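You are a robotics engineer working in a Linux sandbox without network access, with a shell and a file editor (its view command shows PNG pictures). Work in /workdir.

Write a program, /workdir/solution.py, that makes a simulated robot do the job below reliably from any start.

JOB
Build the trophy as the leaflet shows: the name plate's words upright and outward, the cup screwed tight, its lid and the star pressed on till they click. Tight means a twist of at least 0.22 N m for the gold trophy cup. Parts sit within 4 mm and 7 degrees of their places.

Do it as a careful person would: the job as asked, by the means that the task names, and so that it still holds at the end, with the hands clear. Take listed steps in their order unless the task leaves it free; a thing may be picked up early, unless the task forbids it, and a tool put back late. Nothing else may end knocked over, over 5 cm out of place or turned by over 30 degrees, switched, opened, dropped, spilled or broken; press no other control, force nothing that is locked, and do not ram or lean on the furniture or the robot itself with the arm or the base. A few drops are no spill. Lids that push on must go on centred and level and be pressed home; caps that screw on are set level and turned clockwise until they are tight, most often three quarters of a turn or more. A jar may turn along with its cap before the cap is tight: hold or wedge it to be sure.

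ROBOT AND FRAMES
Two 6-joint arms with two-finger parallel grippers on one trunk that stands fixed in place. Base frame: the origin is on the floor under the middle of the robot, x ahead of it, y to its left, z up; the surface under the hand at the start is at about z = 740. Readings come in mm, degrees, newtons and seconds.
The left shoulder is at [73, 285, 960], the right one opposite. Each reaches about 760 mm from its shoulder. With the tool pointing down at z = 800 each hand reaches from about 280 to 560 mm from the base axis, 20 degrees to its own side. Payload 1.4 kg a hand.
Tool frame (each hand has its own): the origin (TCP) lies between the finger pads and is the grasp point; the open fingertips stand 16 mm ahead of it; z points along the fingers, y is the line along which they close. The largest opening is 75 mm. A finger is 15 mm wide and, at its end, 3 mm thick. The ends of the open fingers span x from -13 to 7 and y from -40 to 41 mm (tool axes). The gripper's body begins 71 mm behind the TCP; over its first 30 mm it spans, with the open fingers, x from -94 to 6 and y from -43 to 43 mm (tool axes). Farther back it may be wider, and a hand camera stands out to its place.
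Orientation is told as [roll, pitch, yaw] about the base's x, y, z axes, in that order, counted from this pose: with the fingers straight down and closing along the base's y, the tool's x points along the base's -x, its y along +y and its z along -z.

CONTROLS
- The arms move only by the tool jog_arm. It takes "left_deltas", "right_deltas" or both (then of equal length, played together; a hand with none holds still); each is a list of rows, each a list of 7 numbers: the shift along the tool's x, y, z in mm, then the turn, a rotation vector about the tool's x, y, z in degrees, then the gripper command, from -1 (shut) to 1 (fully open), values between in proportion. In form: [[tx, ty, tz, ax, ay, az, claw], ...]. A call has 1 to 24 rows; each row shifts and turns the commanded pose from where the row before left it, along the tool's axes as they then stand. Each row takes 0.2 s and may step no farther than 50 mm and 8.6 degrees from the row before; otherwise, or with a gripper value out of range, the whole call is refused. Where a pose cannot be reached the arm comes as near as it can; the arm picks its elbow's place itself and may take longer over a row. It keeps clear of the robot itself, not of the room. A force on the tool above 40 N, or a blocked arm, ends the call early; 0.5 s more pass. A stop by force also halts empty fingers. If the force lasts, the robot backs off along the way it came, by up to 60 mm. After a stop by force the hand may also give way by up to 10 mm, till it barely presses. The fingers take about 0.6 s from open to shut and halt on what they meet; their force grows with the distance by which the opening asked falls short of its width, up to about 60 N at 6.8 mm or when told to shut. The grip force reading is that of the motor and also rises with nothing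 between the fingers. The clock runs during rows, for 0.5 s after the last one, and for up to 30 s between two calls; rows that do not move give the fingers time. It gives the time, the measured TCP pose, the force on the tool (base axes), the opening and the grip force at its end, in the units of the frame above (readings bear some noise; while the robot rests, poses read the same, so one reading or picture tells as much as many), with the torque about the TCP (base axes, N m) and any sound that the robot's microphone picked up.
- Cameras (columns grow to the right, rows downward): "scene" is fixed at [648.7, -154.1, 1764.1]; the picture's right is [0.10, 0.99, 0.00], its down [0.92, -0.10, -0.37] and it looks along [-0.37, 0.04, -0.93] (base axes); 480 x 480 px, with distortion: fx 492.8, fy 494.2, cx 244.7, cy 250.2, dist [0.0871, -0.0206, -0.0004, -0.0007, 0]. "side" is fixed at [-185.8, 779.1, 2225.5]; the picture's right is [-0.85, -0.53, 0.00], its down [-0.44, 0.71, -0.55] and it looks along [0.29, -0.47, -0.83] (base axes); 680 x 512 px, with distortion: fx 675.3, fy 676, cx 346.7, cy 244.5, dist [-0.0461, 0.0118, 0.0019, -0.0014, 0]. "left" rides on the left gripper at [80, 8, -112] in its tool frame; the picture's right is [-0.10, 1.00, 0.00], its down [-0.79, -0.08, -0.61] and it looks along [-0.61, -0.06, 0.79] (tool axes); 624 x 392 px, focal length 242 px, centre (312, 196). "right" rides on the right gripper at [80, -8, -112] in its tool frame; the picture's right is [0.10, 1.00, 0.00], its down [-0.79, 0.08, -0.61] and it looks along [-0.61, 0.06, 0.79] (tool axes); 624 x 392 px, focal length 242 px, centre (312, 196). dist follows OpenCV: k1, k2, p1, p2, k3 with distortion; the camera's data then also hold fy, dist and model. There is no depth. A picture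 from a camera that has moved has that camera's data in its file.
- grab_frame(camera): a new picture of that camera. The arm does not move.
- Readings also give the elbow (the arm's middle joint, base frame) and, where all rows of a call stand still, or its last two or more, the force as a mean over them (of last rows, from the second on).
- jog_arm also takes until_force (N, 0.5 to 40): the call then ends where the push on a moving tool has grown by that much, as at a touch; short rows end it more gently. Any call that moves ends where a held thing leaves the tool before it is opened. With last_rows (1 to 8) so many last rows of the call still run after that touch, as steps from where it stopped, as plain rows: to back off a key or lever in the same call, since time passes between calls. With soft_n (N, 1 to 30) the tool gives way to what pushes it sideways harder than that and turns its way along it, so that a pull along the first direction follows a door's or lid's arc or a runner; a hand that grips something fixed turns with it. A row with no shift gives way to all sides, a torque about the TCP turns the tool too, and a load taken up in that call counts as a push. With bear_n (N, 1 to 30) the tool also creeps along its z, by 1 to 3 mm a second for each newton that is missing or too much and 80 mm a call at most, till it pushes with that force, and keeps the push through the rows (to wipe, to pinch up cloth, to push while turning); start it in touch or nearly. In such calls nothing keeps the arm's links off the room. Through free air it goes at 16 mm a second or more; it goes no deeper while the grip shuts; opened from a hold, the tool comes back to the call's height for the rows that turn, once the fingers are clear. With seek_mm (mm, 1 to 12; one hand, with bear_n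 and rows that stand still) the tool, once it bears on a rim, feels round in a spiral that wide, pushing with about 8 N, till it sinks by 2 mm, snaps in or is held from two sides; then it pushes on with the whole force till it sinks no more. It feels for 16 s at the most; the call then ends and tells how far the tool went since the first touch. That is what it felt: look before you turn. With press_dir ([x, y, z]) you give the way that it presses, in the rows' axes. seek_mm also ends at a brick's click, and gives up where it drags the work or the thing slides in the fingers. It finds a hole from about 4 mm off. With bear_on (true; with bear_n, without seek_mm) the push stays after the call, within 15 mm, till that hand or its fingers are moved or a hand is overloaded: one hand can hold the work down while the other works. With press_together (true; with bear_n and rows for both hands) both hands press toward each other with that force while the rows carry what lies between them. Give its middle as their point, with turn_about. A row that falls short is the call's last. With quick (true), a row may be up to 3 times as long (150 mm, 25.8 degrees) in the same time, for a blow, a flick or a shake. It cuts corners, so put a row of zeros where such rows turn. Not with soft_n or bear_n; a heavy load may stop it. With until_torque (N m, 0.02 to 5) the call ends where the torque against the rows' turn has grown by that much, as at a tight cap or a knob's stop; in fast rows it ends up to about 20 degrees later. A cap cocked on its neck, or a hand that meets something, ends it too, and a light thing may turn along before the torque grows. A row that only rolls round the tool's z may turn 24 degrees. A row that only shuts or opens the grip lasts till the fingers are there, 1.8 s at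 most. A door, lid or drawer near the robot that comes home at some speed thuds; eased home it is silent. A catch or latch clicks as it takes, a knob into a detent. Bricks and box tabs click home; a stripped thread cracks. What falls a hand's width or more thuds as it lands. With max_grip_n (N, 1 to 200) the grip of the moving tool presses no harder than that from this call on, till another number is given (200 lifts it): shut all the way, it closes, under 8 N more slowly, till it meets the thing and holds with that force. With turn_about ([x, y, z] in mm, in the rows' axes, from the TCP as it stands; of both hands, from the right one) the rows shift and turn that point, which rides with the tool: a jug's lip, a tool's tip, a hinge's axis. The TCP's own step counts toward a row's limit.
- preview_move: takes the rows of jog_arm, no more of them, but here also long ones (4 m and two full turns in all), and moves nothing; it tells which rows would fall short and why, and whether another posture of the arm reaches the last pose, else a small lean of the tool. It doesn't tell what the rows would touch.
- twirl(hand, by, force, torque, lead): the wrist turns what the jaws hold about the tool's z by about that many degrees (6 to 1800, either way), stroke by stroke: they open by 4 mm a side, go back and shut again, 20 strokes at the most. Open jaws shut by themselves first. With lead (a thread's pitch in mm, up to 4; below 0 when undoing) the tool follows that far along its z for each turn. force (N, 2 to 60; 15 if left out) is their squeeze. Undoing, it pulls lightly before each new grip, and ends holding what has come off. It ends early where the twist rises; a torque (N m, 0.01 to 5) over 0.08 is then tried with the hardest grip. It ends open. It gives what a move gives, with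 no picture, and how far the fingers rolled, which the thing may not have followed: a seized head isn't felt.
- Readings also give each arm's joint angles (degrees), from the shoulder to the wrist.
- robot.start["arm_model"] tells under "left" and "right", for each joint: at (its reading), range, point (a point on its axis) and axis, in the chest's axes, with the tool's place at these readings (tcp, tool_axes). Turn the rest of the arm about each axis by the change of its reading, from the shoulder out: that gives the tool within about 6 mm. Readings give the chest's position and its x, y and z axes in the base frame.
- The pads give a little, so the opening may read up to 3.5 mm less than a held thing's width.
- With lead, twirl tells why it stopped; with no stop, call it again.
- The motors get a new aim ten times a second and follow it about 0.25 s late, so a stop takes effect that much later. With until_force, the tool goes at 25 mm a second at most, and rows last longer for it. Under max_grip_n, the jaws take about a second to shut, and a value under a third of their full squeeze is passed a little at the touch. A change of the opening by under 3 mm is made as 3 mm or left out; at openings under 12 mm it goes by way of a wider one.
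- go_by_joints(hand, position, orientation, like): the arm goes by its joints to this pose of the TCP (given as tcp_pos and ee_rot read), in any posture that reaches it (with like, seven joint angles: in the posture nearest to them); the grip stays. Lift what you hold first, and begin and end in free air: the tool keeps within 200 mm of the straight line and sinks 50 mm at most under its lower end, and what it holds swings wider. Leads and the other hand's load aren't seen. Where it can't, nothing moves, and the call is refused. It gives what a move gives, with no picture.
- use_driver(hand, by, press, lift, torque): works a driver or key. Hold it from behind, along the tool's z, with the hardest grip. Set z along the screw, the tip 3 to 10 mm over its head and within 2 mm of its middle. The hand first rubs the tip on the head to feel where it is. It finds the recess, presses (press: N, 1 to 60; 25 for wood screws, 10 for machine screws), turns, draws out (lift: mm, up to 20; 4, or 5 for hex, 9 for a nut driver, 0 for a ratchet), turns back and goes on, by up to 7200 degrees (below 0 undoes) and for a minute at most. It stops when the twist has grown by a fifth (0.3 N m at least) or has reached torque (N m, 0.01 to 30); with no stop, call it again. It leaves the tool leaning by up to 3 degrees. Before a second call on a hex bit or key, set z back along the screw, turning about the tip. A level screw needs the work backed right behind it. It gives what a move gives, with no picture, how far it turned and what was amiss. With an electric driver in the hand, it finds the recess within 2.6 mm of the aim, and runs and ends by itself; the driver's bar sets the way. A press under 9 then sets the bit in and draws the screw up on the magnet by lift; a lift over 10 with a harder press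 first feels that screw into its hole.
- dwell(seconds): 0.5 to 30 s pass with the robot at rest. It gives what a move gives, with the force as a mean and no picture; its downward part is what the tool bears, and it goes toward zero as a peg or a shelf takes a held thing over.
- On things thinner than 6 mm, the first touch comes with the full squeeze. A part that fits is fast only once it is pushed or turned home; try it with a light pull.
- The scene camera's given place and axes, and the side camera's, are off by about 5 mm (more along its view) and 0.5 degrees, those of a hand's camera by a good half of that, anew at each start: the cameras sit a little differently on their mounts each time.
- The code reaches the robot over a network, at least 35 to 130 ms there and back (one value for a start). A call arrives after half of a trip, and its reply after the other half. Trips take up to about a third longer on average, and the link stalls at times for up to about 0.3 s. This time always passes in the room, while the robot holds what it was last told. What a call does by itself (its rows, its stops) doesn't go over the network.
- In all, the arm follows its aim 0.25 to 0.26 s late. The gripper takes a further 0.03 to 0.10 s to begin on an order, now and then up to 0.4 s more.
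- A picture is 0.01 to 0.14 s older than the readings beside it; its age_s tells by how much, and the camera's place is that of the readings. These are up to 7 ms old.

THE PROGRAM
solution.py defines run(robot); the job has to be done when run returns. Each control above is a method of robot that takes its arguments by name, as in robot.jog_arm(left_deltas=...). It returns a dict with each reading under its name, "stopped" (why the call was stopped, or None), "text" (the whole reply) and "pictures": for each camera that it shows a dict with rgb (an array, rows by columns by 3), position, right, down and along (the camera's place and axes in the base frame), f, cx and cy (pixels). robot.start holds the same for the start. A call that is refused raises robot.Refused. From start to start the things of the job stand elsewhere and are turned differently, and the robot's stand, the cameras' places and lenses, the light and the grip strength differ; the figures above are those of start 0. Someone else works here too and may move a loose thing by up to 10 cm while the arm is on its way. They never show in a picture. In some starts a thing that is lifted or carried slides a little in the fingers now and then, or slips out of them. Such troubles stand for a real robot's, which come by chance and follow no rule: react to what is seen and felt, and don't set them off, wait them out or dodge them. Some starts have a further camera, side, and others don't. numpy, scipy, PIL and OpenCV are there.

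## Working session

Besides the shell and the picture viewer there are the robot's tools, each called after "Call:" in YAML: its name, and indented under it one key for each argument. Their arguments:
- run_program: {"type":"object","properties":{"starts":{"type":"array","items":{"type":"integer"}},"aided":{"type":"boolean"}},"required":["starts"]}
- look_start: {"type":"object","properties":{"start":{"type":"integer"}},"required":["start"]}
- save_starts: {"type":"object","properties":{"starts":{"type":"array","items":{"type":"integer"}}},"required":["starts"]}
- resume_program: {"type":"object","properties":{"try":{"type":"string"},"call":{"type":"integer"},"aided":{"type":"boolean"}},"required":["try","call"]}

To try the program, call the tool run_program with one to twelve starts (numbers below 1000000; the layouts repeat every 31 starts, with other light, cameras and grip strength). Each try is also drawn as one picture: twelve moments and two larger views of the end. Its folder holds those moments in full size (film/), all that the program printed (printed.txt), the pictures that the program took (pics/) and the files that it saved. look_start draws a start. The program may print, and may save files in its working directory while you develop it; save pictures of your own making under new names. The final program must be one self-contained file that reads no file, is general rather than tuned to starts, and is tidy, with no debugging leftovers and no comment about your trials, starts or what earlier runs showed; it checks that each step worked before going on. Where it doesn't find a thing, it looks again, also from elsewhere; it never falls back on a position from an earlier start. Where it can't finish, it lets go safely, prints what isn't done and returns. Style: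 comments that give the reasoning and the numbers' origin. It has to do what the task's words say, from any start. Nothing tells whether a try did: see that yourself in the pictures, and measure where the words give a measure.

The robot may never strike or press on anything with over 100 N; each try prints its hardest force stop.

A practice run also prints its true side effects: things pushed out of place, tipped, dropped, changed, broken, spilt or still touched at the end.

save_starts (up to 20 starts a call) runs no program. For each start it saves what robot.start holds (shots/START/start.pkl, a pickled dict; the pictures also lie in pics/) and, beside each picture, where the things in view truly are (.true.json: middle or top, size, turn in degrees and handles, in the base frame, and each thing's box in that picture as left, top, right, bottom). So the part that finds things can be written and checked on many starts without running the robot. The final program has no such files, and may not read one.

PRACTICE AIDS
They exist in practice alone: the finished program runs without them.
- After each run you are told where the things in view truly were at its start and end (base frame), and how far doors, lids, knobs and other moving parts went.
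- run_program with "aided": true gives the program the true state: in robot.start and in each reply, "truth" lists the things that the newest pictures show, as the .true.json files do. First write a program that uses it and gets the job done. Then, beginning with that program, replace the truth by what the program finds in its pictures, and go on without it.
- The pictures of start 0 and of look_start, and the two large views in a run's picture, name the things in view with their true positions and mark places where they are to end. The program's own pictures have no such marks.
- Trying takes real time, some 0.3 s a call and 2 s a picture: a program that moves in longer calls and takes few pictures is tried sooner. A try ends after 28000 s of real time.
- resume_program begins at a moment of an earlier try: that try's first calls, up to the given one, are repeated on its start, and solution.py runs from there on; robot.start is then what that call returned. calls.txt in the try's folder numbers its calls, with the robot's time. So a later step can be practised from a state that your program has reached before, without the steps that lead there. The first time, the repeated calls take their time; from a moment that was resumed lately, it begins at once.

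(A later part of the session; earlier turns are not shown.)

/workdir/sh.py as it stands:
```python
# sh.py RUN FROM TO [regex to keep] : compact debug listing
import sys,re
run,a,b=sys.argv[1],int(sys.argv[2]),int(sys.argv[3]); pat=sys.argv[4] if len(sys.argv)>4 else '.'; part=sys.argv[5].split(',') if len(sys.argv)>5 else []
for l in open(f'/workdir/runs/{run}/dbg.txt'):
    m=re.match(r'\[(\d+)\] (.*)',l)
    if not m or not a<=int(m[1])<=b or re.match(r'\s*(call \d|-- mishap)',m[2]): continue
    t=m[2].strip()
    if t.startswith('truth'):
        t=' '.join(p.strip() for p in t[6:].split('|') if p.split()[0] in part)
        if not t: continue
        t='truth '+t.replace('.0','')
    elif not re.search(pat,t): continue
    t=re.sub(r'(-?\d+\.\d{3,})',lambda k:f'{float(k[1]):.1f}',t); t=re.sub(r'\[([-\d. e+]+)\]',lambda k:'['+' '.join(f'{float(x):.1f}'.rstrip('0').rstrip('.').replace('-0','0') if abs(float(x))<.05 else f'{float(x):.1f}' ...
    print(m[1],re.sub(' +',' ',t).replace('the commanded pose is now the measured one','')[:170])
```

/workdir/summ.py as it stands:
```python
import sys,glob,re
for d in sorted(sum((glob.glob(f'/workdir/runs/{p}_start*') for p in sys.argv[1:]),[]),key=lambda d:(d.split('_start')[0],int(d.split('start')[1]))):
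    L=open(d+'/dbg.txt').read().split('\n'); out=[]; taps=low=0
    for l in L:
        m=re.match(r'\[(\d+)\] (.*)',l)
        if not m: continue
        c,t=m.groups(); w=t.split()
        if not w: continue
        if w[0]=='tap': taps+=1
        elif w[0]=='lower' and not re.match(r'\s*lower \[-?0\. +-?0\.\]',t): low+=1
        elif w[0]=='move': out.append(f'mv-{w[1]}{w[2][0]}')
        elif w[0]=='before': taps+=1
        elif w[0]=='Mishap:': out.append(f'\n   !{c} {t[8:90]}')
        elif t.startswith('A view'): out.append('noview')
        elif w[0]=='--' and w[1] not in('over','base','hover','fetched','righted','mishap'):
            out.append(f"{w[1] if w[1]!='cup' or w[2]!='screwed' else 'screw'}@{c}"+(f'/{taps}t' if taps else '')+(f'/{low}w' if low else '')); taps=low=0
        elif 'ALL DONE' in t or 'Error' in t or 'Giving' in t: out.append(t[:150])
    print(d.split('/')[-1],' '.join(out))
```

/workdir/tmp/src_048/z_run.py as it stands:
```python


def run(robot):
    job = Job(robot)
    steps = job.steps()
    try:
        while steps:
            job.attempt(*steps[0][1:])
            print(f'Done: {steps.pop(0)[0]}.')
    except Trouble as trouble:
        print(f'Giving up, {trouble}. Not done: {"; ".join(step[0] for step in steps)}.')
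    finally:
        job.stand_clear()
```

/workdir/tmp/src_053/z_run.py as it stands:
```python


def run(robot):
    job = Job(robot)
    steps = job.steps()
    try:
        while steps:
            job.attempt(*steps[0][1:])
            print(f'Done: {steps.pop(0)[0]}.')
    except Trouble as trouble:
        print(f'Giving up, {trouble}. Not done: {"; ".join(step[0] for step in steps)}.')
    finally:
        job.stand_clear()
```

```bash
cd /workdir; python summ.py 060; python sh.py 060_start17 86 1900 'Mishap|shut base|move|hold base|astray' | cut -c1-150 | head -50
```

```text
060_start17 mv-baser mv-baser top@300/2t stem@334/2t mv-baser mv-baser 
   !368 the fingers did not close on the base as they should. mv-baser cup@446/6t screw@601 mv-baser mv-baser lid@705/2t mv-baser mv-baser met@778 star@816/2t ALL DONE
220 move base right 1.6 [440 -160 740] -150.0 5.0
230 shut base 4.9 [0 0 1.1] [0.2 0 -0.2]
232 hold base 0.5 [-0.6 -2 1.3] [0.5 0.5 -0.1] 4.9
234 hold base 0.52 [0.1 -0.1 0.2] [0.1 0.1 0] 4.9
242 astray 405.0 [446.0, -155.0, 824.0] 0
242 move base right 0.6 [360 -220 740] -150.0 5.0
252 shut base 4.9 [-0.9 -0.1 1.6] [0.1 0.1 0.1]
254 hold base 0.49 [0.3 -2.2 0.8] [0.5 0.7 -0.2] 4.9
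256 hold base 0.51 [0 -0.2 0.5] [0.2 0.2 -0.1] 4.9
334 move base right 1.2 [440 -160 740] -150.0 10.0
344 shut base 4.6 [-1.6 -0.2 1.4] [-0.1 0.1 -0.1]
346 hold base 0.46 [1.1 -2.3 0.9] [0.6 0.5 -0.3] 4.6
348 hold base 0.49 [0.1 -0.6 0.4] [0.3 0.1 -0.1] 4.6
356 astray 402.9 [444.0, -156.0, 824.0] 0
356 move base right 0.6 [360 -220 740] -150.0 5.0
366 shut base 20.9 [-0.6 -0.2 -0.2] [-0.1 0.2 0]
368 Mishap: the fingers did not close on the base as they should.
368 place_cup>ensure_site>move>fetch>close_on
383 move base right 0.6 [360 -220 740] -150.0 5.0
393 shut base 4.6 [-0.5 -0.7 0.4] [-0.1 0.1 0]
395 hold base 0.46 [1.7 -1.1 -0.5] [0.4 0.5 -0.2] 4.6
397 hold base 0.49 [-0.6 -1.2 1.6] [0.4 0.1 -0.2] 4.6
601 move base right 1.4 [440 -160 740] -150.0 15.0
610 shut base 54.0 [-0.3 -0.5 0.6] [-0.1 0.2 0.1]
612 hold base 0.49 [1.4 0.8 0.1] [-0.2 0.4 0.1] 54.0
614 hold base 0.49 [0.1 0.2 0.2] [-0.1 0.1 0] 54.0
622 astray 403.9 [449.0, -158.0, 824.0] 0
622 move base right 0.9 [360 -220 740] -150.0 15.0
632 shut base 54.0 [-0.3 -0.4 1.9] [-0.1 -0.1 0.1]
634 hold base 0.49 [0.6 0.9 0.5] [-0.2 0.4 0.1] 54.0
636 hold base 0.49 [0 0.1 0.1] [0 0 0] 54.0
705 move base right 1.4 [440 -160 740] 105.0 15.0
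714 shut base 54.3 [-0.5 -0.5 -0.4] [-0.1 0.2 0.1]
716 hold base 0.6 [1 0.8 0.2] [-0.1 0.4 0] 54.3
718 hold base 0.61 [-0.1 0.1 0] [-0.1 0 0] 54.3
726 astray 402.5 [449.0, -159.0, 824.0] 0
726 move base right 0.5 [360 -300 740] 90.0 15.0
736 shut base 54.3 [-0.5 -0.4 0.9] [0 0 0]
738 hold base 0.61 [1 0.7 0.7] [-0.1 0.4 0] 54.3
740 hold base 0.61 [0 -0.1 0.3] [0 0.1 0] 54.3
```

```bash
cd /workdir && ls && wc -l src/*.py && cat build.py && cat x7.py && cat summ.py
```

```text
build.py
cal1.py
cal2.py
cal3.py
cal4.py
dev.py
dev2.py
devhook.py
ed.py
ex1.py
ex10.py
ex11.py
ex12.py
ex13.py
ex14.py
ex15.py
ex16.py
ex2.py
ex3.py
ex4.py
ex5.py
ex6.py
ex7.py
ex8.py
ex9.py
kin.py
kin2.py
lab.py
mont.py
pics
runs
seg0.py
sh.py
shots
show.sh
solution.py
src
start0
summ.py
tmp
truth.py
vis0.py
x1.py
x10.py
x11.py
x12.py
x2.py
x3.py
x4.py
x5.py
x6.py
x7.py
x8.py
x9.py
   144 src/a_geo.py
   162 src/b_shapes.py
    76 src/c_parts.py
   191 src/d_view.py
   222 src/e_find.py
   201 src/f_arm.py
   150 src/g_room.py
   340 src/h_bench.py
   380 src/i_hands.py
   425 src/j_job.py
    13 src/z_run.py
  2304 total
# build.py EXPERIMENT [RUN CALL] [NAME=VALUE ...] -> dev solution ; build.py final
import sys,glob,pickle,re
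src=''.join(open(f).read() for f in sorted(glob.glob('/workdir/src/[a-y]_*.py')))
opts=[a for a in sys.argv if '=' in a]; argv=[a for a in sys.argv if '=' not in a]
if argv[1]=='final':
    src=''.join(l for l in (src+open('/workdir/src/z_run.py').read()).splitlines(True) if not l.rstrip().endswith('#DBG'))
else:
    st=pickle.dumps(pickle.load(open(f'/workdir/runs/{argv[2]}/log.pkl','rb'))['states'][int(argv[3])]) if len(argv)>2 else None
    src+=open('/workdir/devhook.py').read()+f'RESUME={st!r}\nSTOP=RECOVER=None\n'+''.join(o+'\n' for o in opts)+open(argv[1]).read()
compile(src,'solution.py','exec'); open('/workdir/solution.py','w').write(src)
def experiment(b):
    done={'kit found':bool(RESUME),'cup screwed tight':'cup' in b.built and b.built['cup'][2,3]<161}
    try:
        if RESUME and RECOVER: b.recover(None,RECOVER>1)
        for what,*step in b.steps():
            if done.get(what) or step[0] in b.built: continue
            b.attempt(*step); mark(what)
            if what=='kit found': compare(b.poses)
            if what==STOP: return
        print('ALL DONE')
    finally:
        if not STOP: b.stand_clear(); tr(b,'base','plate','cup','lid','star')
import sys,glob,re
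for d in sorted(sum((glob.glob(f'/workdir/runs/{p}_start*') for p in sys.argv[1:]),[]),key=lambda d:(d.split('_start')[0],int(d.split('start')[1]))):
    L=open(d+'/dbg.txt').read().split('\n'); out=[]; taps=low=0
    for l in L:
        m=re.match(r'\[(\d+)\] (.*)',l)
        if not m: continue
        c,t=m.groups(); w=t.split()
        if not w: continue
        if w[0]=='tap': taps+=1
        elif w[0]=='lower' and not re.match(r'\s*lower \[-?0\. +-?0\.\]',t): low+=1
        elif w[0]=='move': out.append(f'mv-{w[1]}{w[2][0]}')
        elif w[0]=='before': taps+=1
        elif w[0]=='Mishap:': out.append(f'\n   !{c} {t[8:90]}')
        elif t.startswith('A view'): out.append('noview')
        elif w[0]=='--' and w[1] not in('over','base','hover','fetched','righted','mishap'):
            out.append(f"{w[1] if w[1]!='cup' or w[2]!='screwed' else 'screw'}@{c}"+(f'/{taps}t' if taps else '')+(f'/{low}w' if low else '')); taps=low=0
        elif 'ALL DONE' in t or 'Error' in t or 'Giving' in t: out.append(t[:150])
    print(d.split('/')[-1],' '.join(out))
```

```bash
cd /workdir && cat src/h_bench.py
```

```text
# ---------------------------------------------------------------------------------------------
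# The bench: what is known of the things on it, and how to look at them.
# ---------------------------------------------------------------------------------------------

# Each part's pose in the finished trophy, from the leaflet and the parts' heights.
SEATS = {'plate': shift(0, -46.6, 5), 'drum': shift(0, 0, 30), 'dish': shift(0, 0, 48), 'column': shift(0, 0, 52),
         'top': shift(0, 0, 116), 'stem': shift(0, 0, 132), 'cup': shift(0, 0, 160), 'lid': shift(0, 0, 212),
         'star': shift(0, 0, 234)}

# Viewpoints for measuring an arm: bearing from the line to the parts, radius, height, tilt, swing, roll.
# They stay above the rod (z = 909) and bring every joint into play.
SURVEY = [(0, 250, 1000, 0, 0, 0), (22, 360, 965, 5, 0, -10), (28, 300, 970, 0, 0, -60), (15, 340, 980, 15, -30, -25),
          (0, 420, 965, 22, 0, 0), (-15, 340, 980, 15, 30, 25), (-25, 330, 970, 0, 0, 60), (-20, 370, 965, 5, 0, 10),
          (-8, 400, 965, 12, -15, 80), (8, 400, 965, 12, 15, -80), (0, 330, 1060, 20, 0, 0)]
# Viewpoints for finding things again: a few first, then more.
OVERVIEWS = [[(0, 300, 980, 5, 0, 0), (20, 380, 965, 15, 0, 0), (-20, 380, 965, 15, 0, 0)],
             [(45, 280, 980, 0, 0, 0), (0, 200, 1000, -10, 0, 0), (-45, 280, 980, 0, 0, 0), (0, 460, 965, 30, 0, 0)]]


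class Bench:
    def __init__(self, robot):
        self.link = Link(robot)
        self.arms = [Arm(self.link, 'left'), Arm(self.link, 'right')]
        self.arms[0].other, self.arms[1].other = self.arms[::-1]
        self.room = Room()
        self.lost_at = 400 * X                  # where a thing last left the fingers unbidden
        self.poses, self.built = {}, {}         # poses of the loose things, and of the parts on the base in its frame
        self.clicked = set()                    # the parts that were heard to click home

    def model(self, name):
        if name == 'base':
            return sum((MODELS[part].moved(seat) for part, seat in self.built.items()), MODELS['base'])
        return MODELS[name]

    def top(self, name):
        return carry(self.poses[name], self.model(name).points)[:, 2].max()

    def lies(self, name):
        return name in self.poses and self.poses[name][2, 2] < 0.9

    def note(self, name, pose):
        """Records where a thing now stands (None: nowhere), for finding it and for keeping clear of it."""
        posts = self.room.posts
        for key in (name, 'rod') if name == 'base' else (name,):
            self.poses.pop(key, None)
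            posts.pop(key, None)
        if pose is None:
            return
        self.poses[name] = pose
        if name == 'base':
            stack = max([0] + [seat[2, 3] + MODELS[part].points[:, 2].max() for part, seat in self.built.items()])
            posts[name] = [(*carry(pose, [x, y, 0])[:2], 34, TABLE + 41) for x in (-22, 22) for y in (-25, 22)]
            posts['rod'] = [(*pose[:2, 3], 10, TABLE + ROD_TIP), (*pose[:2, 3], 29, TABLE + stack)]
        elif name in ('stand', 'plate') and not self.lies(name):
            length, radius = (58, 24) if name == 'stand' else (24, 10)
            posts[name] = [(*carry(pose, MODELS[name].middle + x * X)[:2], radius, self.top(name))
                           for x in np.linspace(-length, length, 5)]
        else:
            middle = carry(pose, MODELS[name].middle)[:2]
            posts[name] = [(*middle, norm(carry(pose, MODELS[name].points)[:, :2] - middle, axis=1).max(), self.top(name))]

    def load(self, arm):
        """Some points on the held thing, in the tool frame."""
        if arm.held:
            points = self.model(arm.held).points
            return carry(arm.hold, points[::len(points) // 60 + 1])

    def travel(self, arm, goal):
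        q = arm.rig.joints(goal)
        if leeway(q) < 0:
            raise Trouble(f'the {arm.name} arm cannot reach that far')
        arm.swing(self.room.route(arm, q, self.load(arm)), 22 if arm.held else 36)

    def park(self, arm):
        """Takes an arm high and to its own side, out of the other's way."""
        home = facing(arm.side, polar(arm.side, 22 * arm.side, 270, 1070), 25)
        if norm(place(arm.pose) - place(home)) > 25:
            self.travel(arm, home)

    def visit(self, arm, goal):
        """Goes to a viewpoint and yields its picture, unless there is no way."""
        try:
            self.travel(arm, goal)
        except Trouble as trouble:
            print(f'A viewpoint is left out: {trouble}.')
        else:
            yield self.observe(arm)

    def tour(self, arm, target, viewpoints):
        """Pictures of the table round the target from the viewpoints, raised where they aren't free."""
        for bearing, radius, z, tilt, swing, roll in viewpoints:
            for higher in range(0, 150, 25):
                point = polar(arm.side, heading(target - shoulder(arm.side)) + bearing, radius - higher / 2, z + higher)
                goal = facing(arm.side, point, tilt + higher / 10) @ turn(X, -swing) @ turn(Z, -roll)
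                q = arm.rig.joints(goal)
                if leeway(q) > 2 and self.room.clearance(arm, q, arm.opening, self.load(arm)) > 20:
                    yield from self.visit(arm, goal)
                    break

    def circle_round(self, arm, point):
        """Pictures of a point from up to four sides, past what stands over it."""
        eyes = np.vstack([circle(radius, z, 24) for radius in (140, 190) for z in (260, 310)])
        wrists = (turn(Y, -np.array([0, 15, 30]))[:, None] @ DOWN @ turn(Z, np.arange(-90, 91, 30))).reshape(-1, 4, 4)
        toward = heading(point - shoulder(arm.side))
        tools = shift(point) @ turn(Z, toward) @ shift(eyes)[:, None] @ wrists @ shift(-place(arm.rig.mount))
        x, y, z = np.moveaxis(place(inverse(tools @ arm.rig.mount) @ shift(point)), -1, 0)
        q = arm.rig.joints(tools)
        # The fingers cover the lower half of the picture.
        able = (abs(x / z) < 0.8) & (abs(y / z + 0.28) < 0.2) & (leeway(q) > 3)
        able &= self.room.clearance(arm, q, arm.opening, self.load(arm)) > 25
        for bearing in (90, 180, 270, 0):
            off = abs(wrap(heading(eyes.T) - bearing))[:, None]
            cost = np.where(able & (off < 45), off / 30 + abs(q[..., 5]) / 60 + abs(x / z) + z / 100, np.inf)
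            if cost.min() < np.inf:
                yield from self.visit(arm, tools[np.unravel_index(cost.argmin(), cost.shape)])

    def survey(self):
        """Finds the kit, and measures both arms against it."""
        for arm in self.arms:
            arm.resync()
            arm.open(75)
        # Until the things are known, nothing may sweep lower than the rod's tip.
        self.room.posts['unknown'] = [(450, 0, 600, TABLE + ROD_TIP)]
        for arm in self.arms:
            self.park(arm)
        scene = View(self.link.robot.grab_frame(camera='scene')['pictures']['scene'])
        marks = scene.on_level(small_blobs(scene), TABLE + 12)
        marks = marks[(marks[:, 0] > 180) & (norm(marks[:, :2], axis=1) < 850)]
        if len(marks) < 3:
            raise Trouble('the parts are not in view')
        surveys = {}
        for arm in self.arms:
            views = surveys[arm.rig] = list(self.tour(arm, np.median(marks, 0), SURVEY))
            self.park(arm)
            arm.table_hue = np.median([view.table_hue for view in views], 0)
            arm.rig.measure_mount(views[::2])
            for view in views:
                arm.covered(view)
            align_roughly(arm.rig, views, marks)
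        views = [view.posed(rig.camera(view.reading)) for rig in surveys for view in surveys[rig]]
        poses = identify({name: sum((sightings(view, name, MODELS[name]) for view in views), []) for name in KIT})
        calibrate(surveys, poses)
        del self.room.posts['unknown']
        self.enter(poses)
        self.room.chart([scene] + [view.posed(rig.camera(view.reading)) for rig in surveys for view in surveys[rig]])
        if len(poses) < len(KIT):
            self.take_stock()

    def enter(self, poses):
        for name, pose in poses.items():
            if name == 'rack':
                self.note('plate', pose @ PLATE_IN_STAND)
            self.note('stand' if name == 'rack' else name, pose)

    def lookouts(self, doubtful):
        """Tours that may show the things in the list, which shrinks meanwhile: (arm, target, viewpoints)."""
        for viewpoints, rank in ((OVERVIEWS[0], 0), (OVERVIEWS[0], 1), (OVERVIEWS[1], 0), (OVERVIEWS[1], 1)):
            done = []
            for name in list(doubtful):
                target = place(self.poses[name]) if name in self.poses else self.lost_at
                arm = sorted(self.arms, key=lambda arm: norm(target - shoulder(arm.side)) + 400 * bool(arm.held))[rank]
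                bearing = heading(target - shoulder(arm.side))
                if name in doubtful and not any(other is arm and abs(bearing - earlier) < 25 for other, earlier in done):
                    done.append((arm, bearing))
                    yield arm, target, viewpoints

    def take_stock(self):
        """Looks round, from more and more places, till every loose thing is accounted for."""
        settled = [*self.built, *(arm.held for arm in self.arms)]
        doubtful = [name for name in ('base', *SEATS, 'stand') if name not in settled]
        seen, views = {}, []
        # A thing that has been moved may be anywhere within 100 mm of where it was.
        self.room.posts['unknown'] = [(x, y, radius + 100, top) for name in (*doubtful, 'rod')
                                      for x, y, radius, top in self.room.posts.get(name, ())]
        try:
            for arm, target, viewpoints in self.lookouts(doubtful):
                self.park(arm.other)
                for view in self.tour(arm, target, viewpoints):
                    views.append(view)
                    doubtful[:] = [name for name in doubtful if not self.confirm(view, name)]
                    if not doubtful:
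                        return
                racked = {'stand', 'plate'} <= set(doubtful) and ('plate' in self.poses) == ('stand' in self.poses)
                racked &= not self.lies('plate')
                sought = [name for name in doubtful if not (racked and name in ('stand', 'plate'))] + ['rack'] * racked
                for name, view in itertools.product(sought, views):
                    if (name, view) not in seen:
                        seen[name, view] = sightings(view, name, self.model(name), fallen=True)
                found = identify({name: sum((seen[name, view] for view in views), []) for name in sought},
                                 [carry(T, MODELS[name].middle)[:2] for name, T in self.poses.items() if name not in doubtful])
                print('    stock', doubtful, {n: place(T) for n, T in found.items()})  #DBG
                self.enter(found)
                found = [*found, *['stand', 'plate'] * ('rack' in found)]
                doubtful[:] = [name for name in doubtful if name not in found]
        finally:
            del self.room.posts['unknown']
        if set(doubtful) - {'stand'}:
            raise Trouble(f'not to be found: {", ".join(doubtful)}')

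    def confirm(self, view, name):
        """Whether a picture shows a thing where it was noted or, if it is astray, on its seat in the trophy."""
        if name in self.poses:
            return self.sight(view, name) is not None
        due = next(part for part in SEATS if part not in self.built)
        if name != due or 'base' not in self.poses or not self.seated(view, name, self.seat(name)):
            return False
        if name in ('lid', 'star') and name not in self.clicked:
            self.note(name, self.poses['base'] @ self.seat(name))
        else:
            self.build(name, self.seat(name))
        return True

    @staticmethod
    def seat(name):
        """Where a part comes to rest when it is put on; the cup then stands on its thread."""
        return shift(THREAD * (name == 'cup') * Z) @ SEATS[name]

    def build(self, name, seat):
        self.built[name] = seat
        self.note(name, None)
        self.note('base', self.poses['base'])

    def seated(self, view, name, seat):
        """Whether a picture shows the part on that seat, within the 4 mm that are allowed."""
        model, whole = MODELS[name], copy.copy(view)
        whole.cover = view.cover + model.moved(self.poses['base'] @ seat)
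        base = self.sight(whole, 'base')
        base = self.poses['base'] if base is None else base
        trophy = self.model('base')
        fit = view.fit(model, base @ seat, (0.7, 0.7, 4, 0.5, 0.5, 0.5), 6, trophy.moved(base))
        # Edges that the trophy has without the part prove nothing: the lid's rim looks like the cup's.
        anyway = view.pixels(carry(base, view.contour(trophy, base, view.cover)[:, :3]))
        weights = fit.weights * (cdist(fit.pixels, anyway).min(1, initial=99) > 3)
        support = weights @ fit.agreement / (weights.sum() + 8)
        print('    seated', name, round(fit.support, 2), round(support, 2), round(weights.sum()), round(merit(view, model, fit), 2), place(inverse(base @ seat) @ fit.pose))  #DBG
        return support > 0.5 and merit(view, model, fit) > 0.2 and abs(place(inverse(base @ seat) @ fit.pose)[2] - 1) < 4

    def observe(self, arm):
        """Takes a picture, and measures in it how the held thing sits in the fingers."""
        view = arm.look()
        if arm.held:
            fit = self.fit_held(arm, view.posed(arm.rig.mount))
            print('    hold', arm.held, round(fit.support, 2), place(fit.pose) - place(arm.hold), rotvec(fit.pose @ inverse(arm.hold)), arm.opening)  #DBG
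            if fit.support > (0.25 if arm.held == 'base' else 0.4):
                arm.hold = fit.pose
            else:
                arm.unsure = True
            held = self.model(arm.held).moved(view.pose @ inverse(arm.rig.mount) @ arm.hold)
            view.cover += held
            view.paint(held, view.labels, colour=UNSEEN)
        return view

    def fit_held(self, arm, view):
        """The jaws centre a thing, but it may slide down the pads and swivel between them."""
        model, pads = self.model(arm.held), arm.grip.pads
        turns = {'base': (0.2, 0.4, 0.2), 'plate': (0.2, 0.4, 0.2), 'star': (3, 2, 3)}.get(arm.held, (0.2, 2, 0.2))
        fit = view.fit(model, arm.hold, (2, 1.5, 1.5, *turns), 8, pivot=pads)
        if arm.held == 'base' or fit.support > 0.6 and arm.held != 'plate':
            return fit
        # The plate is seen face on, where a swivel hardly spoils the fit; a round part's outline
        # looks much the same at a mirrored tilt, so a swivel is only believed if all else fails.
        slides = (0,) if fit.support > 0.6 else (0, 8, 16, 24)
        swivels = (0,) if fit.support > 0.45 and arm.held in ROUND else (0, 10, -10, 20, -20, 32, -32, 45, -45)
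        down = -arm.pose[2, :3] * [1, 0, 1]
        guesses = [shift(slide * down) @ about(carry(arm.hold, pads), turn(Y, degrees)) @ arm.hold
                   for slide in slides for degrees in swivels]
        other = max((view.fit(model, guess, (2, 1.5, 1.5, turns[0], 5, turns[2]), 8, pivot=pads) for guess in guesses),
                    key=lambda other: merit(view, model, other) - norm(rotvec(other.pose @ inverse(arm.hold))) / 1000)
        change = other.pose @ inverse(fit.pose)
        print('    other', round(fit.support, 2), round(other.support, 2), rotvec(change), carry(other.pose, pads) - carry(fit.pose, pads))  #DBG
        moved = abs(rotvec(change)[1]) > 6 or norm(carry(other.pose, pads) - carry(fit.pose, pads)) > 4
        return other if moved and other.support > fit.support + 0.05 else fit

    def read_plate(self, arm):
        """1 if the held plate shows its words upright, -1 if upside down, 0 if it shows its blank back."""
        view = self.observe(arm).posed(arm.rig.mount)
        z, x = np.mgrid[3:35.1:0.5, -26:26.1:0.5]
        pixels = view.pixels(carry(arm.hold, np.dstack([x, 0 * x - 1, z])))
        face = cv2.remap(view.rgb.mean(2) + 5, pixels.astype(np.float32), None, cv2.INTER_LINEAR)
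        # Ink is what is darker than its surroundings. The words darken the face by 6 to 14 percent, and as
        # their capitals stand over the small letters, their centre lies about 3 mm above the plate's.
        ink = np.maximum(0.94 - face / cv2.morphologyEx(face, cv2.MORPH_CLOSE, np.ones((15, 15))), 0)
        print('    words', ink.mean(), np.average(z - 19, weights=ink + 1e-9))  #DBG
        return np.sign((ink * (z - z.mean())).sum()) if ink.mean() > 0.03 else 0

    def sight(self, view, name):
        """The pose that a picture gives a thing near its noted place, or None if it isn't there."""
        model, guess, company = self.model(name), self.poses[name], (name,)
        if name == 'plate' and not self.lies(name):
            model, company = MODELS['rack'].moved(inverse(PLATE_IN_STAND)), ('plate', 'stand')
        others = sum((self.model(other).moved(T) for other, T in self.poses.items()
                      if other not in company and norm(place(T) - place(guess)) < 170), Model())
        spin = 0.02 if name in ROUND and abs(guess[2, 2]) > 0.99 else 8
        for reach in (12, 30):
            fit = view.fit(model, guess, (10, 10, 1.5, 0.15, 0.15, spin), reach, others)
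            print('    sight', name, round(fit.support, 2), round(merit(view, model, fit), 2), place(fit.pose) - place(guess), rotvec(fit.pose @ inverse(guess)))  #DBG
            if merit(view, model, fit) > 0.5 and norm(place(fit.pose) - place(guess)) < 22:
                self.note(name, at([*fit.pose[:2, 3], guess[2, 3]], turn(Z, rotvec(fit.pose @ inverse(guess))[2]) @ guess))
                return fit.pose
        return None

    def read_heading(self, arm):
        """Finds afresh which way the trophy faces. Only its foot tells: the rest looks alike from all sides."""
        foot = MODELS['base'] + MODELS['plate'].moved(SEATS['plate'])
        stack = Model(*self.model('base').pieces[len(foot.pieces):])
        headings, evidence, base = np.arange(0, 360, 0.5), [], self.poses['base']
        self.park(arm.other)
        for view in self.circle_round(arm, place(base)):
            found = max((view.fit(stack, base, (10, 10, 1.5, 0.15, 0.15, 0.02), reach) for reach in (10, 25)), key=lambda fit: fit.support)
            print('    stack', round(found.support, 2), place(found.pose) - place(base))  #DBG
            if found.support > 0.5:
                base = at([*found.pose[:2, 3], TABLE], base)
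                fits = [view.fit(foot, found.pose @ turn(Z, a), (2, 2, 1.5, 0.15, 0.15, 8), 0, stack.moved(found.pose))
                        for a in range(0, 360, 10)]
                # By chance, marble and shadows bear out about 0.3 of the edges.
                evidence.append(np.max([max(fit.weights @ (fit.agreement - 0.3), 0) *
                                        np.exp(-(wrap(headings - heading(fit.pose[:3, 0])) / 4) ** 2) for fit in fits], 0))
                print('    foot', [(round(float(headings[k])), round(evidence[-1][k])) for k in range(720) if evidence[-1][k] > max(1, evidence[-1][k - 1], evidence[-1][(k + 1) % 720])])  #DBG
        if not evidence:
            raise Trouble('the base is not where it was')
        self.note('base', shift(place(base)) @ turn(Z, headings[np.sum(evidence, 0).argmax()]))
        print('  heading', wrap(heading(self.poses['base'][:3, 0]))); tr(self, 'base')  #DBG

    def locate(self, arm, name):
        """A thing's pose, from a fresh picture."""
        view = self.observe(arm)
        if arm.unsure:
            raise Trouble(f'the {arm.held} is not in the fingers as it should be')
        pose = self.sight(view, name)
        if pose is None:
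            raise Trouble(f'the {name} is not where it was')
        if name == 'base' and 'cup' in self.built:
            # A camera that is a degree askew sees foot and rim 4 mm out of line, and the rim is what counts.
            head = sum((MODELS[part].moved(self.built[part]) for part in ('cup', 'lid') if part in self.built), Model())
            fit = max((view.fit(head, pose, (3, 3, 1, 0.15, 0.15, 0.02), reach) for reach in (0, 9)), key=lambda fit: fit.support)
            print('    head', round(fit.support, 2), place(fit.pose) - place(pose))  #DBG
            pose = fit.pose if fit.support > 0.55 else pose
        return pose
```

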